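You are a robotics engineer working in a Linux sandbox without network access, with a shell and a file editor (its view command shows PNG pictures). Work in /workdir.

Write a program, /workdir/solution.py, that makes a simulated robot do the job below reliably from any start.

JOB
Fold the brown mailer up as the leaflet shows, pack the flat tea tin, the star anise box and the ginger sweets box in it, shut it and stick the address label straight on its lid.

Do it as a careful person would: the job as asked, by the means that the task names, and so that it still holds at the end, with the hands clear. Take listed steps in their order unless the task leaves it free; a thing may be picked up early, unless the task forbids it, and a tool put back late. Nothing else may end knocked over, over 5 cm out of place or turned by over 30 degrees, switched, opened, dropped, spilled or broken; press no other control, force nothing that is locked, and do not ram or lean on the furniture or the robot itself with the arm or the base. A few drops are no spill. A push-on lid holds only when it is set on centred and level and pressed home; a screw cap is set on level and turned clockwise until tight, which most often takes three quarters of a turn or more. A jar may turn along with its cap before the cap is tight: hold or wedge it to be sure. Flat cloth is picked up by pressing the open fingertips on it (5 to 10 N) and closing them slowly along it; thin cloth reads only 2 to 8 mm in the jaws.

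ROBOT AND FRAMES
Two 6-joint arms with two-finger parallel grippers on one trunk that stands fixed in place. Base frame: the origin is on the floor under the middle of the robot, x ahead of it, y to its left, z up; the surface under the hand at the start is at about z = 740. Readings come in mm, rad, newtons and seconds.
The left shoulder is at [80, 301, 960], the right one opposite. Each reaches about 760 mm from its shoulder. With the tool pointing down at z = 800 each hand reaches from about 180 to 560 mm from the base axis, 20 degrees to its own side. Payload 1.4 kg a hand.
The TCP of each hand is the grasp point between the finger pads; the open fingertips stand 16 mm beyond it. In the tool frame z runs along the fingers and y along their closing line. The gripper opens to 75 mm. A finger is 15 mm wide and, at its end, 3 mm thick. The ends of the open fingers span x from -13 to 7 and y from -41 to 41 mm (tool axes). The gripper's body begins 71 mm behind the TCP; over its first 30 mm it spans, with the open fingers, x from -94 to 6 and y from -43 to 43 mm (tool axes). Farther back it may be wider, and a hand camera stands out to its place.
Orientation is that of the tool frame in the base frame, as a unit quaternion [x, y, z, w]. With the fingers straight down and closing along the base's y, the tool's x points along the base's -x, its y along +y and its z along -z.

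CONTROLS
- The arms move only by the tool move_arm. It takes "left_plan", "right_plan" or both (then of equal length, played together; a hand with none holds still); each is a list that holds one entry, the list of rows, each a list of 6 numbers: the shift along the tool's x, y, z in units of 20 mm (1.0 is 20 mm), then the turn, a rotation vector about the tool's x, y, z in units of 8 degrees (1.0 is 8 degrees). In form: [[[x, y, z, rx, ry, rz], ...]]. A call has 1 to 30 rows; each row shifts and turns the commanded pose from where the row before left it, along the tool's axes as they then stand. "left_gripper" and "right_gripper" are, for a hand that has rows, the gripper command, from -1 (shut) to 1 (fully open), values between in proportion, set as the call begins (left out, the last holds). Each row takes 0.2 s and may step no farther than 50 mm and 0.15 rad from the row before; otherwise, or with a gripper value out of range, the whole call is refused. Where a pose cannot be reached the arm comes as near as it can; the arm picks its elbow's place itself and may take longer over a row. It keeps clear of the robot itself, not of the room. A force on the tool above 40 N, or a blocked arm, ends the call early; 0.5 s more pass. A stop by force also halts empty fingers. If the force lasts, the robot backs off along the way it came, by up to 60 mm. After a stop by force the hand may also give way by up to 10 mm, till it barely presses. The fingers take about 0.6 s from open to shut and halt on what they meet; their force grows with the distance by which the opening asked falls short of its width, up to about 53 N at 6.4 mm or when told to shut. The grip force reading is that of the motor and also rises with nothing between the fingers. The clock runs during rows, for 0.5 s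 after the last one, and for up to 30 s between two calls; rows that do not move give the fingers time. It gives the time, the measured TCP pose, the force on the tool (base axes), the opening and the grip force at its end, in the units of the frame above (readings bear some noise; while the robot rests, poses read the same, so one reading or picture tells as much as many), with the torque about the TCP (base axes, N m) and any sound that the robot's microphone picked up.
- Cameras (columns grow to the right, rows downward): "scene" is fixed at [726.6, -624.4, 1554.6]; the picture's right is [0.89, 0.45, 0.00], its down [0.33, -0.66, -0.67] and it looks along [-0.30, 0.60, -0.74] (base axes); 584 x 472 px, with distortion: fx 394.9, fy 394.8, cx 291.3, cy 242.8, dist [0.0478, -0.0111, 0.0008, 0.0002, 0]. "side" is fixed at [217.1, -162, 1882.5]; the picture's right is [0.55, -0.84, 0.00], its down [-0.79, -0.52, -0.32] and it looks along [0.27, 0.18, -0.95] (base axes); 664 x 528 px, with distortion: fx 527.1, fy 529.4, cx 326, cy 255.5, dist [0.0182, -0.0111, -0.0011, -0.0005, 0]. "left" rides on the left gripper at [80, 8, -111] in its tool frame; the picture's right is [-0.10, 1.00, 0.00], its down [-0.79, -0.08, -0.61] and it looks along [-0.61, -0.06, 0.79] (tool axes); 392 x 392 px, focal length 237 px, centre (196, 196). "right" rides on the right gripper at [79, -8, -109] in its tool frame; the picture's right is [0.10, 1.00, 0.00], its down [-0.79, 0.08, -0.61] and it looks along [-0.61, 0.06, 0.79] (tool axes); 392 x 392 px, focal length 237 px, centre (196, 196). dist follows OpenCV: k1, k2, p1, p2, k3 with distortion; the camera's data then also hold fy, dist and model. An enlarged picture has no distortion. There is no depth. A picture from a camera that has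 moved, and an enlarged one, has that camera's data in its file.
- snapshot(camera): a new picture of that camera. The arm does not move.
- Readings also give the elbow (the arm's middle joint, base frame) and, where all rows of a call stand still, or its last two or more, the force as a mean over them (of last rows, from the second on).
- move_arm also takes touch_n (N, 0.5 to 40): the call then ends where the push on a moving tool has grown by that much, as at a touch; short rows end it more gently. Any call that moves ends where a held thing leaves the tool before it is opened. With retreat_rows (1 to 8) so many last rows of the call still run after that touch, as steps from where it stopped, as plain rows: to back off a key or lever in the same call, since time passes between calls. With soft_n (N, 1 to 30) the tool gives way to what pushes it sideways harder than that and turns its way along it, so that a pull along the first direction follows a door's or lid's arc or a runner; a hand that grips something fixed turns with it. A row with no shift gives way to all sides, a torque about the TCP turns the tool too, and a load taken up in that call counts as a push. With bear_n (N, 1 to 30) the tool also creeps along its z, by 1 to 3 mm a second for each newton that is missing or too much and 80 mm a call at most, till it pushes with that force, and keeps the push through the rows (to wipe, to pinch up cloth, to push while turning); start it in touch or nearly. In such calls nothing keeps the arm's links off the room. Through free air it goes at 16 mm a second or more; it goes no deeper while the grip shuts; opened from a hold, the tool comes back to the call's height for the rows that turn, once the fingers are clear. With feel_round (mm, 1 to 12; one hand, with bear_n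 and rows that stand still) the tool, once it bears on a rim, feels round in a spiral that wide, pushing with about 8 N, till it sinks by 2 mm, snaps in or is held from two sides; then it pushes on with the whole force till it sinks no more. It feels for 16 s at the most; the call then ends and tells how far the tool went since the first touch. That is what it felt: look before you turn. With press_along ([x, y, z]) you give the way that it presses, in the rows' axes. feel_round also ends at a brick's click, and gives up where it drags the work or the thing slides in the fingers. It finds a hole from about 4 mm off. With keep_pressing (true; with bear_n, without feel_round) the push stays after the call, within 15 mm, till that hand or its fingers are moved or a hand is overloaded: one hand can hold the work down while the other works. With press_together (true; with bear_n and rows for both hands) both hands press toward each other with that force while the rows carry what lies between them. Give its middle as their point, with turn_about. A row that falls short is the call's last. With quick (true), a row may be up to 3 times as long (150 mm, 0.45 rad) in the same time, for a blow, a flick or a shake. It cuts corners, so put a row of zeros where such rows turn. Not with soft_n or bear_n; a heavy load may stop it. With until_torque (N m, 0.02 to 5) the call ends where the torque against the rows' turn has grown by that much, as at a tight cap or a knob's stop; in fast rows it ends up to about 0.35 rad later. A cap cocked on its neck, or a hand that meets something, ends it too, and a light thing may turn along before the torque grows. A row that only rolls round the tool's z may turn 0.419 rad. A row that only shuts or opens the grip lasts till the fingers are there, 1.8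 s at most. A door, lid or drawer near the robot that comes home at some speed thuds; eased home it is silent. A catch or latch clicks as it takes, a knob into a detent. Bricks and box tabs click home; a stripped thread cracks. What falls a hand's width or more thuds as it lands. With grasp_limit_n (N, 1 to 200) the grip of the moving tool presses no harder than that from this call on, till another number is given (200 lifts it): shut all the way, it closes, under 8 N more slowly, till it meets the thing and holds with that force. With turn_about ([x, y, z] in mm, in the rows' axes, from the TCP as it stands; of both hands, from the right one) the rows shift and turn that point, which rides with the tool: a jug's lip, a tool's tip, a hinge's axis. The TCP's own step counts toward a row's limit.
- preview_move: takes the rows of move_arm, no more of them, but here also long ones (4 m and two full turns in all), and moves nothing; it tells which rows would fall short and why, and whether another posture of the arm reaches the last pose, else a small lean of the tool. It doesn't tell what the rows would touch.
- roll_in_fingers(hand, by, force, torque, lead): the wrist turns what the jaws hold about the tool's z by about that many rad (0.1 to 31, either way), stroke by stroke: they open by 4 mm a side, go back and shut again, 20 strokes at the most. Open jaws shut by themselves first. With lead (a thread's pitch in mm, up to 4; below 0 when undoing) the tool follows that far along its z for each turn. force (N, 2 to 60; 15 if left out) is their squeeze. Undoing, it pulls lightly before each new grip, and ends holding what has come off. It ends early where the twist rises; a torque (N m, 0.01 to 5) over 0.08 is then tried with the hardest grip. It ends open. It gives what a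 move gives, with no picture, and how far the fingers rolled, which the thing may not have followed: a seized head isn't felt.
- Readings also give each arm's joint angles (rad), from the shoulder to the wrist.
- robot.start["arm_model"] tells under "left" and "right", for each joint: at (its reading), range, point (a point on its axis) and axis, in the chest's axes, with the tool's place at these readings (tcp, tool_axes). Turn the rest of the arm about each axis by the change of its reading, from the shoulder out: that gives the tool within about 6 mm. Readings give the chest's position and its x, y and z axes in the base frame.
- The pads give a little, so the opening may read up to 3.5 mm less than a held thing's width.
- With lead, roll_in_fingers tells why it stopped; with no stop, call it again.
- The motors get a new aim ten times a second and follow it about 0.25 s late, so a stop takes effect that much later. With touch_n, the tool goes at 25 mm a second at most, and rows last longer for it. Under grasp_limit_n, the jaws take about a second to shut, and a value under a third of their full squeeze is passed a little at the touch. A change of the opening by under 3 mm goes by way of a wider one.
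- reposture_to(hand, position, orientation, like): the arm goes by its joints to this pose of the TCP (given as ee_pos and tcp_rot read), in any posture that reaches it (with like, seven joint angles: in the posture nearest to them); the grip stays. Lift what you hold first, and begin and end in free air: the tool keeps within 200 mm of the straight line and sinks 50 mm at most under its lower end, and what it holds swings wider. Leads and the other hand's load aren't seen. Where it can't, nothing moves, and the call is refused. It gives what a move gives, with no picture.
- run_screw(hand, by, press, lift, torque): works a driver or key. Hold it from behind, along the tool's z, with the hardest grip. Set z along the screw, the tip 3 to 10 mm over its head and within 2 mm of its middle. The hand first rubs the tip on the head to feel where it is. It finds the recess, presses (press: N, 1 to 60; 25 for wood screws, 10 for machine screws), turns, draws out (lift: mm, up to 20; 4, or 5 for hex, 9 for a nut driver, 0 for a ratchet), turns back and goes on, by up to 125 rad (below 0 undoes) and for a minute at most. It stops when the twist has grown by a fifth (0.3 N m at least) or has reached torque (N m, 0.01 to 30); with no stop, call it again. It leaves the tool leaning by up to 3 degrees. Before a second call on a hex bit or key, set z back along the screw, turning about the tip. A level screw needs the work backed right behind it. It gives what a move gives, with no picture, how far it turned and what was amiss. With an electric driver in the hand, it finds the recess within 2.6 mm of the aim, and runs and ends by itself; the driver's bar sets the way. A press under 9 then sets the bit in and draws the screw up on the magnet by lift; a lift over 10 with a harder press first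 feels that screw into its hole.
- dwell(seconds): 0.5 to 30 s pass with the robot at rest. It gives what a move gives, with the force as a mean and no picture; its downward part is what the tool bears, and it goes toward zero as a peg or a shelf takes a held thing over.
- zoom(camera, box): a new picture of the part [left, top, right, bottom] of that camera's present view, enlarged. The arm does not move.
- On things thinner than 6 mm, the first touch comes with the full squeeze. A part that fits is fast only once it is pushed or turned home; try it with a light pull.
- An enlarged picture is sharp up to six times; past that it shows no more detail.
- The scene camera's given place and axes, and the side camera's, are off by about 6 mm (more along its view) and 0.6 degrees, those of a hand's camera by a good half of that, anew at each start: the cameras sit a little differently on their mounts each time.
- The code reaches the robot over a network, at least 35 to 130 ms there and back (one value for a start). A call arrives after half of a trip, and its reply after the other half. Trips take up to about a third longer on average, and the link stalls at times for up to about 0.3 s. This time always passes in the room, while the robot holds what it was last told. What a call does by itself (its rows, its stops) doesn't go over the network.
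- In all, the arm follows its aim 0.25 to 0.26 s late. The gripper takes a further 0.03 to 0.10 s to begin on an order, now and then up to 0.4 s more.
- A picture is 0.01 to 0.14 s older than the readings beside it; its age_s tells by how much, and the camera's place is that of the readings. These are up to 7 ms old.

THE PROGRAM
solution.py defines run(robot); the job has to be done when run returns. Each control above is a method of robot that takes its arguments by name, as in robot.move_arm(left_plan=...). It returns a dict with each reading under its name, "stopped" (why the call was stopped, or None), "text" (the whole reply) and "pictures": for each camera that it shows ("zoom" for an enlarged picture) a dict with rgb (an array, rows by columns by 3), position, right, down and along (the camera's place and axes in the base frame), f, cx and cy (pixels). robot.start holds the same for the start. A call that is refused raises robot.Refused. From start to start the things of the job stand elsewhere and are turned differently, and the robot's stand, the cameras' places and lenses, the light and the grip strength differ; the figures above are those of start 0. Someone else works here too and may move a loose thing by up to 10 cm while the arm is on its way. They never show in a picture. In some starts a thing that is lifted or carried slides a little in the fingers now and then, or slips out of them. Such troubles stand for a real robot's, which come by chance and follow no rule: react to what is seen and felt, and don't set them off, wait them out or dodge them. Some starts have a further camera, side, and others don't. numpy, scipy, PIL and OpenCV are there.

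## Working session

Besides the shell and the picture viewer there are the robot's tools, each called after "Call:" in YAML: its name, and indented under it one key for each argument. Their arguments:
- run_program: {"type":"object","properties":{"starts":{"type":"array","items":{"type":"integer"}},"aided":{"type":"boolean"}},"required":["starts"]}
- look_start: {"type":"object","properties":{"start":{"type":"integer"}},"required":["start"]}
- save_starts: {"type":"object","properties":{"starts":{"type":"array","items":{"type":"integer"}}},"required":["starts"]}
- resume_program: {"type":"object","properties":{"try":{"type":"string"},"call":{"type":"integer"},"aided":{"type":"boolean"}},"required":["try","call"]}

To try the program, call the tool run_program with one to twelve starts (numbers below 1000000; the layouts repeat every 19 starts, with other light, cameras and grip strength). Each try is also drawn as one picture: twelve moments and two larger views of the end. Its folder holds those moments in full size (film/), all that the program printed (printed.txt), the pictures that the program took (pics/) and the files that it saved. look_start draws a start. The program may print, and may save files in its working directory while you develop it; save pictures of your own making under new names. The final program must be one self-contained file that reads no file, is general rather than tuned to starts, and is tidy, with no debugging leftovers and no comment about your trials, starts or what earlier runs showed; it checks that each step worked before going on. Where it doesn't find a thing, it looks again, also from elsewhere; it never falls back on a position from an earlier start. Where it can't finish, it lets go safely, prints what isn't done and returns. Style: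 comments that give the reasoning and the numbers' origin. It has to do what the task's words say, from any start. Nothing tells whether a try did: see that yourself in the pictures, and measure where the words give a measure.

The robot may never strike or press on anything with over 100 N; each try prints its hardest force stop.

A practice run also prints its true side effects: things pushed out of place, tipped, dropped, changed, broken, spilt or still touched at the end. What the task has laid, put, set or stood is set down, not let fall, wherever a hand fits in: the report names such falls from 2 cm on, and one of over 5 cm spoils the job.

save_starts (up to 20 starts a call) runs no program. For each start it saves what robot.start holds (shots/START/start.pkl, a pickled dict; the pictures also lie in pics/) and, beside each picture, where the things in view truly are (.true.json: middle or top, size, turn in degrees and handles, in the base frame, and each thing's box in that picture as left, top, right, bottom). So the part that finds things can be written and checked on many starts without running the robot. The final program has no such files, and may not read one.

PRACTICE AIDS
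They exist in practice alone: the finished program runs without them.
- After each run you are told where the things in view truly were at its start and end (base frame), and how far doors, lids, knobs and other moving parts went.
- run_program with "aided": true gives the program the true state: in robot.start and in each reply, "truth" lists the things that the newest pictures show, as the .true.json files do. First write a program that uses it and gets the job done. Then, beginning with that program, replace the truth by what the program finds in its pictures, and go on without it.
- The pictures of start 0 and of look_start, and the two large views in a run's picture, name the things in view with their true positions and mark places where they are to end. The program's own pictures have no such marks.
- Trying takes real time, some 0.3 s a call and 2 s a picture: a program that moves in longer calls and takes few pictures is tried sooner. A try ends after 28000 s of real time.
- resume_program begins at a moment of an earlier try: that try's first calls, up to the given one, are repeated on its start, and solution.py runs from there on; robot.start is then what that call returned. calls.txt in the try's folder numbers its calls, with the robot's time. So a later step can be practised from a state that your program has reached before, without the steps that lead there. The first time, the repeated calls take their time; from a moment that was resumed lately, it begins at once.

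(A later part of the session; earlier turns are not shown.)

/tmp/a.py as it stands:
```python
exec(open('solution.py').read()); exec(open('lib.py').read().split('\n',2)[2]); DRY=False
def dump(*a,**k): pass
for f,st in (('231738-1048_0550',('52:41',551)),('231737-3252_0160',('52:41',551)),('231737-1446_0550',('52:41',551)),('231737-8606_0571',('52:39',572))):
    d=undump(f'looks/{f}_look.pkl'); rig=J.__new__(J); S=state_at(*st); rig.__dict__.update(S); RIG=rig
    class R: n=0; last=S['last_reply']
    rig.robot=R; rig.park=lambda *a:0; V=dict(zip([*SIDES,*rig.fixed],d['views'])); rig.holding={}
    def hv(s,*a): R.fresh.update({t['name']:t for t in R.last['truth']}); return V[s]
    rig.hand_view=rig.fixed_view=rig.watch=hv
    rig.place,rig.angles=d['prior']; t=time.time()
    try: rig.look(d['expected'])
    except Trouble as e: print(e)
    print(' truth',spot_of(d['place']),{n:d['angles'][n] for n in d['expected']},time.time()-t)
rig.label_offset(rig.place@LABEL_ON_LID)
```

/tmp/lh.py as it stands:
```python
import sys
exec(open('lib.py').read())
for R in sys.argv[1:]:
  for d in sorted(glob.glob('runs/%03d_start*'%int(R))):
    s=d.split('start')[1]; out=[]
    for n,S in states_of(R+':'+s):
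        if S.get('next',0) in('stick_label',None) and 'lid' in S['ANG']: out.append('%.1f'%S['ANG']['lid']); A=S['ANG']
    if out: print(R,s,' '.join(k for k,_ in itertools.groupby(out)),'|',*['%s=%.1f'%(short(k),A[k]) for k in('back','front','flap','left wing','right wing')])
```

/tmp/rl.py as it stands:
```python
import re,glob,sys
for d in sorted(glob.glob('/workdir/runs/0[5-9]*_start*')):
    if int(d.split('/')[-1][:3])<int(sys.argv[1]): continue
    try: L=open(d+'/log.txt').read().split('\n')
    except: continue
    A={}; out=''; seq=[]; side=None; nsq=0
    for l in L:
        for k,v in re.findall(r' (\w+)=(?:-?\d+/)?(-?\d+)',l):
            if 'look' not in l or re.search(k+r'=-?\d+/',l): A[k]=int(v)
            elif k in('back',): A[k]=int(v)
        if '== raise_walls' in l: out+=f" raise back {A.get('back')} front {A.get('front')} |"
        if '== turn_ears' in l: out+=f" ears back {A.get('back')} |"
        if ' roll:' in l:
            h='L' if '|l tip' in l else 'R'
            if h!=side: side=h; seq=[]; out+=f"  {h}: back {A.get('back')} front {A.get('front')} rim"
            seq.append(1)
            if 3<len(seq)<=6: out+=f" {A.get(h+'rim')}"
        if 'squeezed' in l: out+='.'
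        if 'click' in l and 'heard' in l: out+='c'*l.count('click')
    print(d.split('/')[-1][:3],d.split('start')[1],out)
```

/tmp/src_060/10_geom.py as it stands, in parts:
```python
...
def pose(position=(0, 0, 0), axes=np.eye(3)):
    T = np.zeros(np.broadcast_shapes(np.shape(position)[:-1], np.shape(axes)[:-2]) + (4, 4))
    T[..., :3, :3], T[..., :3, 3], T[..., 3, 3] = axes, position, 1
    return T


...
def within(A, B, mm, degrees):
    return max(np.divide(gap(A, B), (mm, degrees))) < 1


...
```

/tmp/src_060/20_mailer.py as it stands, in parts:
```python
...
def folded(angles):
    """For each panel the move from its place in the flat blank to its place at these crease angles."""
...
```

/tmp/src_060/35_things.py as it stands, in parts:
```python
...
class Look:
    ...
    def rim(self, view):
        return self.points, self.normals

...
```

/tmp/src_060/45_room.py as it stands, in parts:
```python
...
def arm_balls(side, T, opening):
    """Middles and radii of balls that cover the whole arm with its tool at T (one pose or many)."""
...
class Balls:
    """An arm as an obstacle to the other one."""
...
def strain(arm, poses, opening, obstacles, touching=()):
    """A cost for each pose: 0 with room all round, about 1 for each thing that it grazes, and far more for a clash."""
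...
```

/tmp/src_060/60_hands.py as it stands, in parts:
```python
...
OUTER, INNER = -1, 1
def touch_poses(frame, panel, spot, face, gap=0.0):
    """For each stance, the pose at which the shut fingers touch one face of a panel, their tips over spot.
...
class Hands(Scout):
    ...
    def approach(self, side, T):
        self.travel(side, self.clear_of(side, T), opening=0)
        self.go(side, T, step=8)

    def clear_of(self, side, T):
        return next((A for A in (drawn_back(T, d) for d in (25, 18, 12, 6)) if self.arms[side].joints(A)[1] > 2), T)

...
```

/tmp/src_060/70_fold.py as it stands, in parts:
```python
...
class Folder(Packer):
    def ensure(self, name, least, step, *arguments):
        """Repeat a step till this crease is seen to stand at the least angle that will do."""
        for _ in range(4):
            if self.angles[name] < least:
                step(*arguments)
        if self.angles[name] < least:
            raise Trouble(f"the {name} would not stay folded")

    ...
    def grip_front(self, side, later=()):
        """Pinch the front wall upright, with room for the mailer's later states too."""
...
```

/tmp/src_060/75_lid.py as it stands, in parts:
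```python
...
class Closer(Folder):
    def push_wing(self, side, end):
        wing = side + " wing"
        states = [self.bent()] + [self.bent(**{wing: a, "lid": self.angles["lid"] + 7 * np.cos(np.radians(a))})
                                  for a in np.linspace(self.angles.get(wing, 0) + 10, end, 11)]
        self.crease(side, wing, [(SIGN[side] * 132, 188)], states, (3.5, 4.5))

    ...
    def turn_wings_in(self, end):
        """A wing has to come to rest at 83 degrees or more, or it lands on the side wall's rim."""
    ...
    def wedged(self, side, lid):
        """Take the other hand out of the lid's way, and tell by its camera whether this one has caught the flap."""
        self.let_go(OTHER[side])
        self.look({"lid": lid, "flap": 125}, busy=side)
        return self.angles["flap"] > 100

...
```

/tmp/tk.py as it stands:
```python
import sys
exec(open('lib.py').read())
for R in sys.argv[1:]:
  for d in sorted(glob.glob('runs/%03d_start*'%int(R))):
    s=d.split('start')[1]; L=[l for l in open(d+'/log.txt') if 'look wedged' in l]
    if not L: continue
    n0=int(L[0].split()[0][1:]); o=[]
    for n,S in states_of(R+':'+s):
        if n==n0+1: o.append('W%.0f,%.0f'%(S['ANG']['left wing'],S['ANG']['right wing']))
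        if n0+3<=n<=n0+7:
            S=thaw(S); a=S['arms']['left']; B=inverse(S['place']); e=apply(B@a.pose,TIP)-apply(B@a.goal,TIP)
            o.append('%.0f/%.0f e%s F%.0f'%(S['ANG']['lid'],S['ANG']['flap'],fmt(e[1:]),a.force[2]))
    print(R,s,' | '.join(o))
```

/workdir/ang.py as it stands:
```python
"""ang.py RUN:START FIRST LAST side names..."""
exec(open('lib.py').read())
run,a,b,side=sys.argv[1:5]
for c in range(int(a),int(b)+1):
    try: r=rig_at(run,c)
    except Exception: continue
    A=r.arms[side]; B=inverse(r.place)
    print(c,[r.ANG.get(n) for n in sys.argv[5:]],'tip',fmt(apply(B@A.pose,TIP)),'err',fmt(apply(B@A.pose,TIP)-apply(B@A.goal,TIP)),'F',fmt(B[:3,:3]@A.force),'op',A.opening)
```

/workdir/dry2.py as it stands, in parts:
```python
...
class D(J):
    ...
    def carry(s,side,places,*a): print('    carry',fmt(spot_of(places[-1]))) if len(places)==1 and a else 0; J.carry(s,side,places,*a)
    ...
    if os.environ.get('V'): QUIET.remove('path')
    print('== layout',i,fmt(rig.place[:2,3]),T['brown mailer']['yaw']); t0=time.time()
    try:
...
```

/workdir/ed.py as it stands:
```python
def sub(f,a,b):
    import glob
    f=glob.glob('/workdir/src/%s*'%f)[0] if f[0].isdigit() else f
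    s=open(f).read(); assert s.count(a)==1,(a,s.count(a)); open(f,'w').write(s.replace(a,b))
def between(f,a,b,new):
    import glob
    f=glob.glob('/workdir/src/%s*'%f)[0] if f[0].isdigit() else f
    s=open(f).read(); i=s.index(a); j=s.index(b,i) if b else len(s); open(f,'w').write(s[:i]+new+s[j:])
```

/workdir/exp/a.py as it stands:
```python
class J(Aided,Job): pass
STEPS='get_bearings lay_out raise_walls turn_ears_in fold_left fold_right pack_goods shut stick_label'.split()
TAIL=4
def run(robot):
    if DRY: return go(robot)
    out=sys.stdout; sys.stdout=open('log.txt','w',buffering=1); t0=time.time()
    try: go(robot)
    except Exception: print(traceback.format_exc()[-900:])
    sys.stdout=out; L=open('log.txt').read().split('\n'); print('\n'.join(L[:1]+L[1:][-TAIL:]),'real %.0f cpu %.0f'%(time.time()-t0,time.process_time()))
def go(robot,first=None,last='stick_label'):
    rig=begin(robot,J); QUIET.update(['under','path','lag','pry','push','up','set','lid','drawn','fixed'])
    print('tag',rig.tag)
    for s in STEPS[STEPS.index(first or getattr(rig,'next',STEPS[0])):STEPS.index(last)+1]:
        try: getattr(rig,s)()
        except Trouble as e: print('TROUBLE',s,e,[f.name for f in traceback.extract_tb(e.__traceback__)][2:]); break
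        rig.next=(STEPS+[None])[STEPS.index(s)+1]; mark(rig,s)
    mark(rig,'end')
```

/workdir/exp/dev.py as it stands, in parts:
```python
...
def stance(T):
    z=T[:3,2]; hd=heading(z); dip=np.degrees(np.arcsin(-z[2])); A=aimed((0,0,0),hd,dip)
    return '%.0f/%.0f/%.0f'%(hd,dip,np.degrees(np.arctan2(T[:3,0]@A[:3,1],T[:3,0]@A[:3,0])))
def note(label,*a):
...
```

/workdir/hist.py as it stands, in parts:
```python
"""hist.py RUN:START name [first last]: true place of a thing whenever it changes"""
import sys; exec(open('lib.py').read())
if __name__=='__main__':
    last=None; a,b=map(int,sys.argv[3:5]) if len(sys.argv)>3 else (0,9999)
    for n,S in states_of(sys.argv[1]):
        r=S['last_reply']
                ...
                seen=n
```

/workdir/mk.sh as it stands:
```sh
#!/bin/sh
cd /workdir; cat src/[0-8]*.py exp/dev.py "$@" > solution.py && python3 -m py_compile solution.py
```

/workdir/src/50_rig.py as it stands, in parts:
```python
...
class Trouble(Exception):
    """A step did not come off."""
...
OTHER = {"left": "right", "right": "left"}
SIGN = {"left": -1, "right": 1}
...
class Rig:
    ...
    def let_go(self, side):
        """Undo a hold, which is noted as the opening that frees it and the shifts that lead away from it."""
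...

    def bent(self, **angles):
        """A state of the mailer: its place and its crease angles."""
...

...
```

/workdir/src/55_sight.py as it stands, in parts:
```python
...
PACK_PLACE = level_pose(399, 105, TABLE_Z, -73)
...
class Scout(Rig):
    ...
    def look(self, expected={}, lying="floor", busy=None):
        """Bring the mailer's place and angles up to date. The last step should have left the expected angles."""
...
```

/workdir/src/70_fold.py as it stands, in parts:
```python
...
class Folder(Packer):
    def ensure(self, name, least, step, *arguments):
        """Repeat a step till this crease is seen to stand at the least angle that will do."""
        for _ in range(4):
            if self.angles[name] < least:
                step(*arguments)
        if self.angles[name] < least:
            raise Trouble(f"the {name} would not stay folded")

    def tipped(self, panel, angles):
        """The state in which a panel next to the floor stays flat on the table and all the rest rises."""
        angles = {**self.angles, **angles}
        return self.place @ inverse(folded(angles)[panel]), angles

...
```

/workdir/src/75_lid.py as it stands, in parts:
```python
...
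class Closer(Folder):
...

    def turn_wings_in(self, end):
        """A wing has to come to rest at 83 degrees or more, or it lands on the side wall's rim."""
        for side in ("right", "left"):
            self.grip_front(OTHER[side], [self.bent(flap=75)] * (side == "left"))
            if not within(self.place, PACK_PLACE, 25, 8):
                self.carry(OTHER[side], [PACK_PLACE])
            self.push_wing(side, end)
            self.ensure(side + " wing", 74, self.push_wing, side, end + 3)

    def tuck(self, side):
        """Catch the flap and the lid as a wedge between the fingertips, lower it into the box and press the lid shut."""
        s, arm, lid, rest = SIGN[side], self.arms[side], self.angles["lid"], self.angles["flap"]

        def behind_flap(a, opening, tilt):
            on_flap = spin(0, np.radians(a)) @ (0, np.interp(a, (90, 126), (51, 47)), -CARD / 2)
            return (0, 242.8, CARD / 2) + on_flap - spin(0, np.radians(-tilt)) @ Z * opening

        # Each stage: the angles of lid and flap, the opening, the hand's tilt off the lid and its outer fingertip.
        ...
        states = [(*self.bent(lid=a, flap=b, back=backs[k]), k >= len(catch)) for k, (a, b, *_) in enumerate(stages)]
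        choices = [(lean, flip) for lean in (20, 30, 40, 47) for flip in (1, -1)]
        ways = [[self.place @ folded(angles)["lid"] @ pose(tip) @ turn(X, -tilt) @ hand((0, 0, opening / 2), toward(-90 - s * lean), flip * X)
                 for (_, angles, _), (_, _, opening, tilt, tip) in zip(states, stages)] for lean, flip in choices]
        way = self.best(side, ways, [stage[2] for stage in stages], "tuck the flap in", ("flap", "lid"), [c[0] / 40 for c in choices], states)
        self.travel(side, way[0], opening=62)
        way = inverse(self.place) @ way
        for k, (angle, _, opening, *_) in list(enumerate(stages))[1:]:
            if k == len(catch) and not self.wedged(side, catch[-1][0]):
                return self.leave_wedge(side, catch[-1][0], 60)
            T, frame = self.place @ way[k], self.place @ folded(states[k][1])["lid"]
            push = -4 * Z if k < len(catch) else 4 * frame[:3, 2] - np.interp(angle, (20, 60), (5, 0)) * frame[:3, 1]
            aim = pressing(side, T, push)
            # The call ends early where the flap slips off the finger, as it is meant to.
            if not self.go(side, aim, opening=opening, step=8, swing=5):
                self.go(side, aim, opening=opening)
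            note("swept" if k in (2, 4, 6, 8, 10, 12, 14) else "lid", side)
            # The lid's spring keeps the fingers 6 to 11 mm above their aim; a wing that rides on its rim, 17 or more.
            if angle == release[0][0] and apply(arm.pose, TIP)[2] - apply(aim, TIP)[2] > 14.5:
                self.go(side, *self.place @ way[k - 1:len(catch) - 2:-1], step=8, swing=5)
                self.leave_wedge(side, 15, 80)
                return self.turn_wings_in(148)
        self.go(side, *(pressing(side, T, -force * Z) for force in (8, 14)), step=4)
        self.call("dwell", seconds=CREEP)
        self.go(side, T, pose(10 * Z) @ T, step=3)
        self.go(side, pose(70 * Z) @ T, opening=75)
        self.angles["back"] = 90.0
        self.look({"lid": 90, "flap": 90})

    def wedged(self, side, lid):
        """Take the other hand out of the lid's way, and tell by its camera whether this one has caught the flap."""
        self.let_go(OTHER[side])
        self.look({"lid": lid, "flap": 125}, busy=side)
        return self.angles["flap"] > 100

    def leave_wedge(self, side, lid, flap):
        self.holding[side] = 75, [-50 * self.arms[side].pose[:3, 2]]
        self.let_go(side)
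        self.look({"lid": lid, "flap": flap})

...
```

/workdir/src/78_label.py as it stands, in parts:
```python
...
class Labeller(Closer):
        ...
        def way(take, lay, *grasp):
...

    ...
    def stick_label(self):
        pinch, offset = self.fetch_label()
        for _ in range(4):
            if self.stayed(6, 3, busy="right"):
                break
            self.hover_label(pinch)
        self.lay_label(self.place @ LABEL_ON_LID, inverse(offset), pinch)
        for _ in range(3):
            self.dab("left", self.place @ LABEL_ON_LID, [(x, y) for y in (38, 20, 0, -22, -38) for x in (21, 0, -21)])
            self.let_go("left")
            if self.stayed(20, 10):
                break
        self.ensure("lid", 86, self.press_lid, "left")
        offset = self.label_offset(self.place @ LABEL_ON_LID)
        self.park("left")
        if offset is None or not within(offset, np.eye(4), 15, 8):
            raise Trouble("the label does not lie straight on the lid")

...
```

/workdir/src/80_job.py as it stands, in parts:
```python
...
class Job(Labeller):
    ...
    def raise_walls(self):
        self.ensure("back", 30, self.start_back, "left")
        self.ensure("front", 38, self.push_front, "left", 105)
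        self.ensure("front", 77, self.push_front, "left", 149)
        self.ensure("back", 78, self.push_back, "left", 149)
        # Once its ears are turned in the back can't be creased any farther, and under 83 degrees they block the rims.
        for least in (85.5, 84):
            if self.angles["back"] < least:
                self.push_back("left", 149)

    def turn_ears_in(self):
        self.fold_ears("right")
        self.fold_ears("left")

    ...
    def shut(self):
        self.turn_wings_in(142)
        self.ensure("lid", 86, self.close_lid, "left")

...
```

```bash
cd /workdir && python3 /tmp/tk.py 60 63; python3 /tmp/lh.py 60 63 | cut -c1-150; python3 /tmp/rl.py 63; grep -h "stopped.*force\|blocked" runs/063_start*/log.txt | head; grep -B3 -A2 "passed its limit" runs/063_start11[13]/log.txt | cut -c14-170
```

```text
60 76 W86,93 | 48/130 e5,7 F2 | 66/134 e3,8 F0 | 66/129 e5,8 F1 | 68/119 e8,7 F2 | 69/104 e7,6 F2
60 78 W87,92 | 50/130 e6,7 F3 | 52/132 e0,0 F-0 | 68/130 e3,7 F4 | 71/120 e4,5 F0 | 73/106 e5,4 F1
60 79 W92,85 | 49/132 e9,8 F2 | 50/136 e0,0 F-0 | 66/134 e3,8 F6 | 71/125 e4,5 F0 | 72/113 e6,5 F3
60 82 W90,93 | 31/130 e0,0 F2 | 51/131 e6,6 F0 | 51/130 e0,0 F-1 | 69/134 e3,6 F4 | 71/120 e3,4 F1
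60 83 W88,92 | 48/129 e7,7 F2 | 64/132 e0,0 F5 | 66/134 e5,8 F6 | 69/126 e7,5 F3 | 70/114 e8,5 F2
60 84 W89,93 | 48/134 e8,7 F4 | 66/137 e5,8 F-1 | 67/128 e6,7 F3 | 67/117 e8,7 F3 | 69/104 e9,6 F4
60 86 W84,87 | 49/133 e7,8 F3 | 66/135 e6,9 F4 | 67/128 e9,8 F-2 | 70/116 e10,7 F-0 | 72/104 e10,6 F2
60 87 W89,88 | 48/134 e8,7 F4 | 67/138 e5,8 F-2 | 68/128 e7,6 F-1 | 70/120 e9,6 F2 | 72/103 e8,4 F-0
60 90 W86,92 | 50/131 e7,7 F2 | 57/130 e0,0 F-0 | 68/130 e3,7 F5 | 71/122 e6,5 F3 | 73/106 e6,4 F2
60 95 W90,94 | 31/134 e0,0 F0 | 51/130 e6,7 F2 | 53/129 e0,0 F0 | 70/131 e3,7 F4 | 71/118 e4,5 F-1
60 96 W86,92 | 50/131 e7,7 F5 | 51/133 e0,0 F-0 | 68/133 e4,6 F5 | 70/126 e6,6 F-0 | 71/113 e7,5 F2
63 100 W87,92 | 50/128 e6,10 F4 | 67/130 e3,9 F5 | 67/119 e6,9 F2 | 67/110 e7,9 F2 | 68/104 e9,9 F3
63 101 W83,93 | 47/134 e8,7 F2 | 66/139 e6,8 F5 | 66/130 e9,7 F-1 | 68/116 e9,6 F1 | 69/106 e10,6 F3
63 103 W86,94 | 50/132 e5,7 F5 | 68/134 e2,6 F4 | 69/125 e5,6 F1 | 71/115 e6,6 F0 | 72/103 e7,4 F3
63 104 W90,89 | 34/137 e17,15 F4 | 41/141 e0,0 F-3 | 51/139 e7,17 F6 | 58/141 e9,11 F6 | 62/128 e8,7 F4
63 107 W88,92 | 48/134 e7,9 F4 | 65/137 e5,10 F4 | 66/130 e10,9 F3 | 67/120 e10,9 F2 | 69/107 e11,7 F1
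63 108 W89,90 | 49/130 e8,8 F3 | 66/132 e5,9 F5 | 67/127 e8,9 F2 | 67/110 e9,9 F0 | 70/104 e10,7 F4
63 110 W91,90 | 44/138 e6,8 F4 | 63/140 e4,10 F6 | 65/137 e7,8 F1 | 65/130 e10,8 F2 | 66/119 e11,7 F3
63 111 W91,88 | 49/133 e6,7 F3 | 49/135 e0,0 F-1 | 67/134 e2,8 F4 | 69/125 e4,6 F3 | 71/114 e5,5 F4
63 112 W93,86 | 29/135 e0,0 F4 | 30/136 e14,14 F5 | 38/139 e0,0 F-0 | 47/139 e7,15 F9 | 33/135 e20,19 F7
63 113 W88,93 | 48/134 e9,7 F4 | 67/136 e7,7 F1 | 68/126 e8,5 F1 | 69/119 e10,6 F-1 | 70/107 e11,5 F2
63 115 W88,93 | 49/135 e6,6 F2 | 62/136 e0,0 F-1 | 67/134 e3,7 F5 | 70/130 e4,5 F4 | 70/116 e6,5 F2
63 99 W88,90 | 50/129 e5,9 F4 | 66/130 e3,10 F6 | 67/124 e6,10 F1 | 68/111 e7,10 F1 | 68/105 e8,9 F1
60 76 91.1 90.4 90.3 90.7 91.1 91.2 91.1 | back=91.1 front=89.1 flap=88.5 Lwing=89.2 Rwing=92.6
60 78 91.2 91.1 91.2 | back=91.1 front=89.1 flap=88.4 Lwing=89.2 Rwing=92.2
60 79 91.1 90.7 90.6 91.2 89.9 91.2 89.9 | back=91.1 front=89.1 flap=89.8 Lwing=91.4 Rwing=89.1
60 82 89.8 88.6 88.5 91.2 90.0 88.1 89.5 91.2 89.9 | back=91.1 front=89.1 flap=89.7 Lwing=89.6 Rwing=92.5
60 83 91.2 90.6 90.5 91.2 91.1 91.2 91.1 | back=91.1 front=89.1 flap=88.5 Lwing=89.2 Rwing=91.5
60 84 90.1 | back=91.1 front=89.2 flap=89.6 Lwing=89.1 Rwing=92.7
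60 86 91.2 91.1 91.2 | back=91.1 front=89.1 flap=88.5 Lwing=89.2 Rwing=89.2
60 87 91.2 90.0 91.2 91.0 | back=91.1 front=89.1 flap=88.7 Lwing=89.2 Rwing=89.2
60 90 91.2 90.9 91.2 | back=91.1 front=89.1 flap=88.5 Lwing=89.2 Rwing=92.0
60 95 89.4 89.2 89.1 91.2 89.4 91.2 89.3 | back=91.1 front=89.1 flap=90.4 Lwing=89.6 Rwing=94.3
60 96 91.2 91.0 90.9 91.2 91.1 91.2 91.1 | back=91.1 front=89.1 flap=88.5 Lwing=89.2 Rwing=91.4
63 100 91.2 91.1 89.0 90.0 90.2 90.3 91.1 91.2 | back=91.1 front=89.1 flap=88.4 Lwing=89.2 Rwing=91.6
63 101 91.1 90.6 90.3 91.2 91.1 91.2 91.1 | back=91.1 front=89.1 flap=88.5 Lwing=89.2 Rwing=92.5
63 103 91.2 90.3 90.2 91.2 91.1 | back=91.1 front=89.1 flap=88.5 Lwing=89.2 Rwing=93.6
63 107 90.2 90.6 90.2 91.2 89.2 91.2 89.6 | back=91.1 front=88.2 flap=90.0 Lwing=89.1 Rwing=92.1
63 108 90.8 90.1 91.2 90.5 91.2 91.1 | back=91.1 front=89.1 flap=88.6 Lwing=89.3 Rwing=90.1
63 110 86.7 88.1 88.0 91.2 86.9 91.2 86.9 | back=91.1 front=89.1 flap=92.6 Lwing=90.9 Rwing=90.2
63 111 90.9 90.2 90.0 90.8 91.2 90.5 91.2 91.1 | back=91.1 front=89.1 flap=88.5 Lwing=90.8 Rwing=89.2
63 113 89.9 88.4 91.2 89.8 91.2 89.6 | back=91.1 front=89.1 flap=90.1 Lwing=89.1 Rwing=93.1
63 115 91.1 90.6 90.1 91.2 90.6 91.2 90.8 | back=91.1 front=89.1 flap=88.9 Lwing=89.2 Rwing=92.9
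63 99 91.2 91.1 89.4 89.5 91.2 | back=91.1 front=89.1 flap=88.5 Lwing=89.2 Rwing=90.4
063 100  raise back 86 front 141 | ears back 80 |  L: back 86 front 90 rim 80 84 82...cc  R: back 86 front 90 rim 80 97 97....cc
063 101  raise back 85 front 141 | ears back 74 |  L: back 85 front 91 rim 78 91 91...cc  R: back 85 front 90 rim 84 88 88....cc
063 103  raise back 86 front 141 | ears back 79 |  L: back 86 front 90 rim 78 94 96...cc  R: back 86 front 90 rim 81 97 97...cc.
063 104  raise back 86 front 141 | ears back 78 |  L: back 87 front 90 rim 79 92 91...cc  R: back 86 front 91 rim 85 91 95...cc
063 107  raise back 85 front 140 | ears back 75 |  L: back 86 front 95 rim 75 91 88...cc  R: back 86 front 95 rim 84 92 96....cc
063 108  raise back 86 front 140 | ears back 78 |  L: back 86 front 89 rim 77 91 86...cc  R: back 86 front 89 rim 83 88 91....cc.
063 110  raise back 86 front 141 | ears back 75 |  L: back 86 front 95 rim 81 98 98..cc  R: back 86 front 91 rim 82 89 92...cc
063 111  raise back 86 front 141 | ears back 79 |  L: back 86 front 90 rim 79 97 97..cc.  R: back 85 front 91 rim 81 90 94....cc.
063 112  raise back 87 front 141 | ears back 82 |  L: back 88 front 90 rim 76 98 98....cc.  R: back 86 front 90 rim 86 86 89...cc
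063 113  raise back 87 front 140 | ears back 80 |  L: back 87 front 90 rim 78 88 80....cc.  R: back 86 front 90 rim 85 88 89....cc
063 115  raise back 89 front 142 | ears back 77 |  L: back 87 front 90 rim 81 93 98...cc  R: back 86 front 91 rim 80 90 88.....cc
063 99  raise back 88 front 140 | ears back 80 |  L: back 87 front 95 rim 77 89 81...cc  R: back 86 front 95 rim 85 88 91....cc.
  #348 stopped in row 2 (left hand): the force on the tool passed its limit at 40 N
  #361 stopped in row 11 (left hand): the force on the tool passed its limit at 42 N
  #400 stopped in row 12 (left hand): the force on the tool passed its limit at 45 N
t111/log.txt-#345 roll: Lliner=59 |l tip -84,-8,35 err 1,4,4 F 0,-0,4 op 25.2
t111/log.txt-#346 roll: Lliner=64 Lrim=96 |l tip -85,-8,32 err 3,4,8 F -3,-7,24 op 22.2
t111/log.txt-#347 roll: |l tip -87,-8,27 err 4,4,9 F -2,-6,28 op 22.6
t111/log.txt:  #348 stopped in row 2 (left hand): the force on the tool passed its limit at 40 N
t111/log.txt-#349 roll: Lliner=66 |l tip -86,-6,29 err 0,0,0 F -3,-5,14 op 22.6
t111/log.txt-#352 squeezed: box 405,116,744 y-80 tilt1 Lliner=91 Lrim=79 |l tip -91,-6,26 err -0,-0,-4 F 1,2,0 op 18.5

t111/log.txt-#357 wiped: box 403,114,742 y-79 Lliner=109 Lrim=71 |l tip -95,-12,16 err 4,14,6 F -3,-6,25 op 8.9
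t111/log.txt-  #360 heard: click, click
t111/log.txt-#360 squeezed: box 404,113,742 y-80 back=85 Lliner=100 Lrim=80 |l tip -94,-8,26 err -3,-2,-4 F -3,-4,-1 op 8.9
t111/log.txt:  #361 stopped in row 11 (left hand): the force on the tool passed its limit at 42 N
t111/log.txt-#362 wiped: |l tip -93,-8,24 err 0,-0,-0 F -2,-4,19 op 8.9
t111/log.txt-#364 == fold_left t=938: box 405,113,742 y-80 Lliner=98

t113/log.txt-#396 wiped: box 408,104,742 y-81 Lliner=103 Lrim=77 |l tip -94,-15,22 err 7,17,15 F 1,-6,31 op 9.0
t113/log.txt-  #397 heard: click, click
t113/log.txt-#399 squeezed: Lliner=99 Lrim=81 |l tip -91,-9,33 err -1,-3,3 F 3,5,-0 op 9.0
t113/log.txt:  #400 stopped in row 12 (left hand): the force on the tool passed its limit at 45 N
t113/log.txt-#401 wiped: box 409,104,741 y-81 Lwall=90 |l tip -91,-9,30 err 0,-0,-0 F -2,-6,19 op 8.8
t113/log.txt-#403 == fold_left t=1022: Lliner=98
```

```bash
cd /workdir && python3 ang.py 63:112 532 547 left lid flap; python3 hist.py 63:112 'brown mailer$' 520 548; sed -n '538,547p' runs/063_start112/calls.txt
```

```text
533 [14.3, 130.5] tip -4,8,138 err 4,7,4 F 2,6,2 op 46.2
534 [31.8, 131.5] tip -3,-9,121 err 3,7,5 F 2,3,2 op 46.2
535 [29.4, 134.8] tip 1,-10,112 err 0,0,0 F -0,1,4 op 48.3
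536 [29.6, 136.1] tip 2,-13,109 err 7,14,14 F -4,-0,5 op 46.2
537 [37.6, 139.2] tip 3,-16,100 err 0,0,0 F 1,1,-0 op 43.7
538 [46.6, 138.9] tip 3,-23,88 err 7,7,15 F 1,0,9 op 43.7
539 [32.8, 134.7] tip 3,-17,96 err 8,20,19 F 1,0,7 op 46.2
540 [-14.8, 110.0] tip -2,37,143 err -2,0,-6 F -2,-7,-3 op 57.5
541 [-7.9, 99.3] tip -2,34,139 err -1,-3,-4 F -0,-1,1 op 75.1
542 [-7.8, 76.3] tip -27,44,180 err -2,-4,-6 F -1,-7,-2 op 75.1
543 [-14.4, 87.0] tip -179,-50,234 err -3,-2,-4 F -1,3,1 op 63.2
545 [5.6, 134.8] tip -3,43,147 err 0,5,1 F 1,4,3 op 39.4
#520 402,111,742,-72,0,0 L 486,145,981 R 363,49,803 
#528 400,110,741,-72,0,0 L 444,132,903 R 367,38,867 (prev seen #527)
#533 390,107,741,-72,0,0 L 405,119,894 R 292,-55,1002 (prev seen #529)
#535 383,101,741,-71,0,0 L 382,106,864 R 292,-55,1002 (prev seen #534)
#536 381,100,741,-71,0,0 L 379,104,862 R 292,-55,1002 (prev seen #535)
#537 378,97,743,-72,1,0 L 375,101,851 R 292,-55,1002 (prev seen #536)
#538 375,97,741,-72,0,0 L 367,99,838 R 292,-55,1002 (prev seen #537)
#540 384,101,768,-73,5,0 L 437,128,899 R 292,-55,1002 (prev seen #539)
#541 396,104,741,-71,0,0 L 434,128,895 R 292,-55,1002 (prev seen #540)
#542 397,107,742,-72,0,0 L 436,155,935 R 292,-55,1002 (prev seen #541)
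#543 310,225,792,-49,12,0 L 296,269,990 R 292,-55,1002 (prev seen #542)
#548 278,140,768,-31,15,0 L 305,157,963 R 292,-55,1002 (prev seen #543)
538 1249.1 s move_arm
539 1251.1 s move_arm
540 1255.7 s move_arm
541 1257.0 s move_arm
542 1258.5 s move_arm
543 1262.4 s move_arm
544 1262.6 s snapshot
545 1262.7 s snapshot
546 1262.8 s zoom
547 1262.9 s zoom
```

```bash
cd /workdir && for d in runs/060_start* runs/063_start*; do echo -n "${d:14} "; grep -A30 '== pack_goods' $d/log.txt | grep -E "swept.*wing=1[0-9][0-9]|look crease" | grep -oE "[LR]wing=[0-9/]+" | tr '\n' ' '; echo; done; for d in runs/063_start*; do echo -n "${d:14} "; sed -n '/== lay_out/,/== raise/p' $d/log.txt | grep -E "swept|look crease" | grep -oE " back=[0-9/]+" | tr -d '\n'; echo; done
```

```text
76 Rwing=157 Rwing=91 Lwing=146 Lwing=86 
78 Rwing=156 Rwing=95 Lwing=147 Lwing=83 
79 Rwing=144 Rwing=87 Lwing=154 Lwing=93 
82 Rwing=157 Rwing=94 Lwing=152 Lwing=95 
83 Rwing=154 Rwing=88 Lwing=149 Lwing=88 
84 Rwing=156 Rwing=91 Lwing=150 Lwing=90 
86 Rwing=147 Rwing=91 Lwing=15 Lwing=143 Lwing=84 
87 Rwing=149 Rwing=92 Lwing=151 Lwing=89 
90 Rwing=156 Rwing=96 Lwing=144 Lwing=85 
94 
95 Rwing=160 Rwing=99 Lwing=151 Lwing=88 
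96 Rwing=155 Rwing=90 Lwing=146 Lwing=87 
100 Rwing=155 Rwing=93 Lwing=146 Lwing=86 
101 Rwing=157 Rwing=94 Lwing=15 Lwing=140 Lwing=85 
103 Rwing=158 Rwing=94 Lwing=146 Lwing=86 
104 Rwing=150 Rwing=89 Lwing=152 Lwing=90 
107 Rwing=156 Rwing=90 Lwing=148 Lwing=89 
108 Rwing=152 Rwing=92 Lwing=151 Lwing=88 
110 Rwing=153 Rwing=91 Lwing=154 Lwing=90 
111 Rwing=148 Rwing=89 Lwing=154 Lwing=91 
112 Rwing=145 Rwing=85 Lwing=158 Lwing=92 
113 Rwing=157 Rwing=96 Lwing=149 Lwing=87 
115 Rwing=157 Rwing=92 Lwing=149 Lwing=87 
99 Rwing=153 Rwing=94 Lwing=149 Lwing=87 
100  back=9 back=107 back=46 back=44 back=142 back=86
101  back=9 back=106 back=46 back=44 back=141 back=83 back=142 back=85
103  back=8 back=106 back=45 back=44 back=142 back=86
104  back=8 back=107 back=45 back=44 back=141 back=83 back=144 back=86
107  back=10 back=107 back=46 back=44 back=141 back=82 back=142 back=85
108  back=9 back=107 back=45 back=44 back=141 back=84 back=144 back=86
110  back=9 back=107 back=46 back=44 back=142 back=86
111  back=8 back=106 back=44 back=44 back=142 back=86
112  back=9 back=108 back=46 back=142 back=85 back=146 back=87
113  back=9 back=108 back=46 back=45 back=142 back=85 back=145 back=87
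115  back=9 back=106 back=46 back=44 back=142 back=85 back=146 back=89
99  back=9 back=108 back=46 back=45 back=142 back=85 back=146 back=88
```

```bash
cd /workdir && cat > /tmp/e.py <<'E'
from ed import *
sub('75','''            if k == len(catch) and not self.wedged(side, catch[-1][0]):
                return self.leave_wedge(side, catch[-1][0], 60)
''','''            if k == len(catch):
                if not self.wedged(side, catch[-1][0]):
                    return self.leave_wedge(side, catch[-1][0], 60)
                self.chock(OTHER[side], self.place @ way[k::2])
''')
sub('75','''        self.angles["back"] = 90.0
        self.look({"lid": 90, "flap": 90})
''','''        self.let_go(OTHER[side])
        self.angles["back"] = 90.0
        self.look({"lid": 90, "flap": 90})
''')
sub('75','''    def leave_wedge(self, side, lid, flap):
        self.holding[side] = 75, [-50 * self.arms[side].pose[:3, 2]]
        self.let_go(side)
''','''    def chock(self, side, passing):
        """Set the fingertips against the foot of the front wall, clear of the other hand in the poses that it is to pass.

        The lid's crease is stiffer than the box's grip on the table, so the box would slide along with the lid.
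        """
        poses, cost = touch_poses(self.place @ folded({"front": 90})["front"], "front", (SIGN[side] * 15, -72), OUTER)
        obstacles = {**self.obstacles(side), **{k: Balls(*arm_balls(OTHER[side], T, 68)) for k, T in enumerate(passing)}}
        cost[cost < 9] += strain(self.arms[side], poses[cost < 9], 0, obstacles, ("front", "floor", "table"))
        T = poses[np.argmin(cost)]
        note("chock", stance(T), cost.min().round(1))
        if cost.min() < 9:
            self.approach(side, T)
            self.holding[side] = 0, [(self.clear_of(side, T) - T)[:3, 3]]

    def leave_wedge(self, side, lid, flap):
        self.holding[side] = 75, [-100 * self.arms[side].pose[:3, 2]]
        self.let_go(side)
        self.let_go(OTHER[side])
''')
between('75','    def turn_wings_in','    def tuck','''    def turn_wings_in(self, end):
        """A wing has to come to rest at 83 degrees or more, or it lands on the side wall's rim."""
        for side in ("right", "left"):
            self.grip_front(OTHER[side], [self.bent(flap=75)] * (side == "left"))
            if not within(self.place, PACK_PLACE, 25, 8):
                self.carry(OTHER[side], [PACK_PLACE])
            self.push_wing(side, end)
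            self.ensure(side + " wing", 74, self.push_wing, side, end + 4, wish=84)

''')
between('70','    def ensure','    def tipped','''    def ensure(self, name, least, step, *arguments, wish=0.0):
        """Repeat a step till this crease is seen to stand at the least angle that will do, and up to twice for the one wished."""
        for goal in (wish, wish, 0, 0):
            if self.angles[name] < max(least, goal):
                step(*arguments)
        if self.angles[name] < least:
            raise Trouble(f"the {name} would not stay folded")

''')
between('80','''        self.ensure("back", 78''','''    def turn_ears_in''','''        # Once its ears are turned in the back can't be creased any farther, and under 83 degrees they block the rims.
        self.ensure("back", 78, self.push_back, "left", 149, wish=85.5)

''')
sub('80','''        self.turn_wings_in(142)
        self.ensure("lid", 86, self.close_lid, "left")''','''        self.turn_wings_in(144)
        self.ensure("lid", 82, self.close_lid, "left", wish=87)''')
sub('78','self.ensure("lid", 86, self.press_lid, "left")','self.ensure("lid", 84, self.press_lid, "left", wish=87)')
E
PYTHONPATH=. python3 /tmp/e.py; ./mk.sh exp/a.py && OMP_NUM_THREADS=1 python3 dry2.py shut shut $(seq 0 18) 2>&1 | cut -c1-170 | paste -s | sed 's/== layout/\n/g' | tr -s ' \t' ' '
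```

```text
 0 412,105 118.0 r hold the front wall cost max 2.4 at 1, mean 1.9 chock 78/32/105 0.3 64 calls 154 s cpu 7 
 1 412,105 -105.0 r hold the front wall cost max 2.4 at 1, mean 1.9 chock 78/32/105 0.3 64 calls 152 s cpu 7 
 2 412,105 -91.0 r hold the front wall cost max 2.4 at 1, mean 1.9 chock 78/32/105 0.3 64 calls 153 s cpu 8 
 3 412,105 -121.0 r hold the front wall cost max 2.4 at 1, mean 1.9 chock 78/32/120 1.5 65 calls 162 s cpu 8 
 4 412,105 -82.0 r hold the front wall cost max 2.4 at 1, mean 1.9 chock 78/32/105 0.3 64 calls 153 s cpu 7 
 5 412,105 -101.0 r hold the front wall cost max 2.4 at 1, mean 1.9 chock 78/32/105 0.3 65 calls 161 s cpu 8 
 6 412,105 -89.0 r hold the front wall cost max 2.4 at 1, mean 1.9 chock 78/32/105 0.3 64 calls 154 s cpu 8 
 7 412,105 -120.0 r hold the front wall cost max 2.4 at 1, mean 1.9 chock 78/32/105 0.3 64 calls 153 s cpu 7 
 8 412,105 -116.0 r hold the front wall cost max 2.4 at 1, mean 1.9 chock 78/32/105 0.3 64 calls 153 s cpu 7 
 9 412,105 -52.0 r hold the front wall cost max 2.4 at 1, mean 1.9 chock 78/32/105 0.3 64 calls 152 s cpu 7 
 10 412,105 -109.0 r hold the front wall cost max 2.4 at 1, mean 1.9 chock 78/32/120 1.5 65 calls 162 s cpu 8 
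 11 412,105 -118.0 r hold the front wall cost max 2.4 at 1, mean 1.9 chock 78/32/105 0.3 64 calls 152 s cpu 8 
 12 412,105 -97.0 r hold the front wall cost max 2.4 at 1, mean 1.9 chock 78/32/105 0.3 65 calls 161 s cpu 8 feeder 12 push_wing/crease/sweep; 
 13 412,105 -56.0 r hold the front wall cost max 2.4 at 1, mean 1.9 chock 78/32/105 0.3 64 calls 153 s cpu 8 
 14 412,105 -54.0 r hold the front wall cost max 2.4 at 1, mean 1.9 chock 78/32/105 0.3 64 calls 154 s cpu 8 
 15 412,105 -132.0 r hold the front wall cost max 2.4 at 1, mean 1.9 chock 78/32/105 0.3 64 calls 152 s cpu 7 
 16 412,105 -116.0 r hold the front wall cost max 2.4 at 1, mean 1.9 chock 78/32/105 0.3 64 calls 153 s cpu 7 
 17 412,105 -107.0 r hold the front wall cost max 2.4 at 1, mean 1.9 chock 78/32/120 1.5 65 calls 162 s cpu 7 
 18 412,105 164.0 r hold the front wall cost max 2.4 at 1, mean 1.9 chock 78/32/105 0.3 64 calls 153 s cpu 7
```

Call:
run_program:
  starts: [104,110,112,114,116,117,120,121,122,124,125,128]
  aided: true

```text
start 104: the program ran to its end; ended at 1430 s after 611 calls; force stops 0; side effects: none; picture: runs/064_start104/film.png
truly, at the start (base frame, mm): brown mailer middle [420.0, -100.0, 741.0], turned -52.0 degrees; flat tea tin middle [385.0, 172.0, 748.0], turned -117.0 degrees; brown mailer inside top [423.0, -98.0, 743.0], turned -52.0 degrees; star anise box middle [449.0, 340.0, 748.0], turned 46.0 degrees; ginger sweets box middle [513.0, 212.0, 748.0], turned 125.0 degrees; address label middle [355.0, -408.0, 815.0], turned -52.0 degrees; brown mailer front wall middle [346.0, -158.0, 741.0], turned to 0.0 degrees (shut 90.0, open 0.0); brown mailer left inner wall middle [294.0, 59.0, 741.0], turned to 0.0 degrees (shut 90.0,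 open 0.0); brown mailer left front ear middle [275.0, -66.0, 741.0], turned to -0.0 degrees (shut 90.0, open 0.0); brown mailer left wall top middle [317.0, 30.0, 741.0], turned to -0.0 degrees (shut 90.0, open 0.0); brown mailer left outer wall middle [341.0, 0.0, 741.0], turned to -0.0 degrees (shut 90.0, open 0.0); brown mailer left back ear middle [420.0, 48.0, 741.0], turned to 0.0 degrees (shut 90.0, open 0.0); brown mailer right front ear middle [419.0, -249.0, 741.0], turned to -0.0 degrees (shut 90.0, open 0.0); brown mailer left lid wing middle [499.0, 99.0, 741.0], turned to 0.0 degrees (shut 90.0, open 0.0); brown mailer right outer wall middle [499.0, -201.0, 741.0], turned to -0.0 degrees (shut 90.0, open 0.0); label feeder middle [385.0, -385.0, 777.0], turned -52.0 degrees
truly, at the end (base frame, mm): brown mailer middle [401.0, 121.0, 741.0], turned -69.0 degrees; flat tea tin middle [409.0, 89.0, 751.0], turned -69.0 degrees; brown mailer inside top [404.0, 122.0, 743.0], turned -69.0 degrees; star anise box middle [386.0, 148.0, 751.0], turned 111.0 degrees; ginger sweets box middle [395.0, 122.0, 768.0], turned 111.0 degrees; address label middle [409.0, 101.0, 811.0], turned -67.0 degrees; brown mailer left wall top middle [368.0, 204.0, 811.0], turned to 80.8 degrees (shut 90.0, open 0.0); brown mailer left lid wing middle [371.0, 197.0, 783.0], turned to 90.0 degrees (shut 90.0, open 0.0); brown mailer left front ear middle [336.0, 192.0, 776.0], turned to 89.5 degrees (shut 90.0, open 0.0); brown mailer left outer wall middle [366.0, 208.0, 776.0], turned to 89.7 degrees (shut 90.0, open 0.0); brown mailer left inner wall middle [369.0, 201.0, 778.0], turned to 98.5 degrees (shut 90.0, open 0.0); brown mailer left back ear middle [397.0, 216.0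, 774.0], turned to 89.5 degrees (shut 90.0, open 0.0); brown mailer right wall top middle [434.0, 37.0, 811.0], turned to 81.7 degrees (shut 90.0, open 0.0); brown mailer lid middle [401.0, 121.0, 809.0], turned to 90.7 degrees (shut 90.0, open 0.0); brown mailer right front ear middle [402.0, 24.0, 776.0], turned to 89.5 degrees (shut 90.0, open 0.0); brown mailer right lid wing middle [431.0, 46.0, 783.0], turned to 93.6 degrees (shut 90.0, open 0.0)
truly, parts that move: brown mailer front wall turns from 90 (shut) to 0 (open) degrees: 0 at the start, 0 to 144.4 on the way, 87.9 at the end; brown mailer left inner wall turns from 90 (shut) to 0 (open) degrees: 0 at the start, 0 to 102.7 on the way, 98.5 at the end; brown mailer left front ear turns from 90 (shut) to 0 (open) degrees: -0 at the start, -17.9 to 151.2 on the way, 89.5 at the end; brown mailer left wall top turns from 90 (shut) to 0 (open) degrees: -0 at the start, -0.2 to 99.4 on the way, 80.8 at the end; brown mailer left outer wall turns from 90 (shut) to 0 (open) degrees: -0 at the start, -0 to 90.4 on the way, 89.7 at the end; brown mailer left back ear turns from 90 (shut) to 0 (open) degrees: 0 at the start, -23.3 to 148.5 on the way, 89.5 at the end; brown mailer right front ear turns from 90 (shut) to 0 (open) degrees: -0 at the start, -17.9 to 148.6 on the way, 89.5 at the end; brown mailer left lid wing turns from 90 (shut) to 0 (open) degrees: 0 at the start, -20.3 to 152.2 on the way, 90 at the end
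tag 240142-4681
    label at [0.8 0.8 0.7] [90.]
#610 == stick_label t=1428: box 401,121,741 y-69
#611 == end t=1430: box 401,121,741 y-69 back=91 flap=89 front=88 LBear=90 LFear=90 Lliner=98 Lrim=81 Lwall=90 Lwing=90 lid=91 RBear=90 RFear=90 Rliner=98 Rrim=82 Rwall=90 Rwing=94
 real 2814 cpu 202

start 110: the program ran to its end; ended at 1518 s after 637 calls; force stops 0; side effects: none; picture: runs/064_start110/film.png
truly, at the start (base frame, mm): brown mailer middle [434.0, 121.0, 741.0], turned -132.0 degrees; flat tea tin middle [455.0, 430.0, 748.0], turned 75.0 degrees; brown mailer inside top [437.0, 118.0, 743.0], turned -132.0 degrees; star anise box middle [658.0, 333.0, 748.0], turned 83.0 degrees; ginger sweets box middle [711.0, 171.0, 748.0], turned -53.0 degrees; address label middle [513.0, -286.0, 815.0], turned -93.0 degrees; brown mailer right inner wall middle [298.0, -30.0, 741.0], turned to 0.0 degrees (shut 90.0, open 0.0); brown mailer front wall middle [364.0, 183.0, 741.0], turned to 0.0 degrees (shut 90.0, open 0.0); brown mailer right wall top middle [323.0, -3.0, 741.0], turned to -0.0 degrees (shut 90.0, open 0.0); brown mailer right outer wall middle [348.0, 26.0, 741.0], turned to -0.0 degrees (shut 90.0, open 0.0); brown mailer left front ear middle [443.0, 269.0, 741.0], turned to -0.0 degrees (shut 90.0, open 0.0); brown mailer right front ear middle [287.0, 96.0, 741.0], turned to -0.0 degrees (shut 90.0, open 0.0); brown mailer right back ear middle [425.0, -27.0, 741.0], turned to 0.0 degrees (shut 90.0, open 0.0); brown mailer left outer wall middle [519.0, 216.0, 741.0], turned to -0.0 degrees (shut 90.0, open 0.0); brown mailer left wall top middle [544.0, 245.0, 741.0], turned to 0.0 degrees (shut 90.0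, open 0.0); brown mailer right lid wing middle [500.0, -83.0, 741.0], turned to 0.0 degrees (shut 90.0, open 0.0)
truly, at the end (base frame, mm): brown mailer middle [393.0, 102.0, 741.0], turned -70.0 degrees; flat tea tin middle [403.0, 68.0, 751.0], turned 111.0 degrees; brown mailer inside top [397.0, 103.0, 743.0], turned -70.0 degrees; star anise box middle [384.0, 130.0, 751.0], turned 110.0 degrees; ginger sweets box middle [391.0, 105.0, 768.0], turned -71.0 degrees; address label middle [401.0, 81.0, 813.0], turned -69.0 degrees; brown mailer left wall top middle [363.0, 187.0, 811.0], turned to 81.2 degrees (shut 90.0, open 0.0); brown mailer left lid wing middle [366.0, 178.0, 785.0], turned to 92.3 degrees (shut 90.0, open 0.0); brown mailer left front ear middle [331.0, 176.0, 775.0], turned to 89.5 degrees (shut 90.0, open 0.0); brown mailer left outer wall middle [361.0, 190.0, 776.0], turned to 89.7 degrees (shut 90.0, open 0.0); brown mailer left inner wall middle [364.0, 183.0, 778.0], turned to 98.2 degrees (shut 90.0, open 0.0); brown mailer right wall top middle [424.0, 17.0, 811.0], turned to 81.3 degrees (shut 90.0, open 0.0); brown mailer left back ear middle [393.0, 198.0, 774.0], turned to 89.5 degrees (shut 90.0, open 0.0); brown mailer right front ear middle [392.0, 6.0, 775.0], turned to 89.5 degrees (shut 90.0, open 0.0); brown mailer lid middle [393.0, 102.0, 811.0], turned to 88.6 degrees (shut 90.0, open 0.0); brown mailer right lid wing middle [421.0, 26.0, 785.0], turned to 91.9 degrees (shut 90.0, open 0.0)
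truly, parts that move: brown mailer right inner wall turns from 90 (shut) to 0 (open) degrees: 0 at the start, 0 to 109 on the way, 98 at the end; brown mailer front wall turns from 90 (shut) to 0 (open) degrees: 0 at the start, 0 to 143.9 on the way, 88.8 at the end; brown mailer right wall top turns from 90 (shut) to 0 (open) degrees: -0 at the start, -0 to 98.5 on the way, 81.3 at the end; brown mailer right outer wall turns from 90 (shut) to 0 (open) degrees: -0 at the start, -0.3 to 90.4 on the way, 89.7 at the end; brown mailer left front ear turns from 90 (shut) to 0 (open) degrees: -0 at the start, -16.5 to 151.8 on the way, 89.5 at the end; brown mailer right front ear turns from 90 (shut) to 0 (open) degrees: -0 at the start, -16.5 to 149.8 on the way, 89.5 at the end; brown mailer right back ear turns from 90 (shut) to 0 (open) degrees: 0 at the start, -27.8 to 133.9 on the way, 89.5 at the end; brown mailer left outer wall turns from 90 (shut) to 0 (open) degrees: -0 at the start, -0 to 90.4 on the way, 89.7 at the end
tag 240143-1793
    label at [ 2.3 -1.1  1.3] [97.9]
#636 == stick_label t=1517: box 393,102,741 y-70
#637 == end t=1518: box 393,102,741 y-70 back=91 flap=91 front=89 LBear=90 LFear=90 Lliner=98 Lrim=81 Lwall=90 Lwing=92 lid=89 RBear=90 RFear=90 Rliner=98 Rrim=81 Rwall=90 Rwing=92
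 real 2888 cpu 210

start 112: the program ran to its end; ended at 1538 s after 663 calls; force stops 6, the hardest at 50 N; side effects: none; picture: runs/064_start112/film.png
truly, at the start (base frame, mm): brown mailer middle [348.0, 15.0, 741.0], turned -107.0 degrees; flat tea tin middle [253.0, 345.0, 748.0], turned 9.0 degrees; brown mailer inside top [352.0, 14.0, 743.0], turned -107.0 degrees; star anise box middle [552.0, 203.0, 748.0], turned 147.0 degrees; ginger sweets box middle [369.0, 388.0, 748.0], turned 150.0 degrees; address label middle [456.0, -252.0, 815.0], turned -115.0 degrees; brown mailer right front ear middle [226.0, -70.0, 741.0], turned to -0.0 degrees (shut 90.0, open 0.0); brown mailer right outer wall middle [311.0, -108.0, 741.0], turned to -0.0 degrees (shut 90.0, open 0.0); brown mailer front wall middle [259.0, 42.0, 741.0], turned to 0.0 degrees (shut 90.0, open 0.0); brown mailer right wall top middle [300.0, -144.0, 741.0], turned to 0.0 degrees (shut 90.0, open 0.0); brown mailer right inner wall middle [289.0, -179.0, 741.0], turned to 0.0 degrees (shut 90.0, open 0.0); brown mailer right back ear middle [402.0, -123.0, 741.0], turned to 0.0 degrees (shut 90.0, open 0.0); brown mailer back wall middle [438.0, -12.0, 741.0], turned to -0.0 degrees (shut 90.0, open 0.0); brown mailer left front ear middle [294.0, 153.0, 741.0], turned to -0.0 degrees (shut 90.0, open 0.0); brown mailer left inner wall middle [407.0, 209.0, 741.0], turned to 0.0 degrees (shut 90.0, open 0.0); brown mailer left wall top middle [396.0, 173.0, 741.0], turned to 0.0 degrees (shut 90.0, open 0.0)
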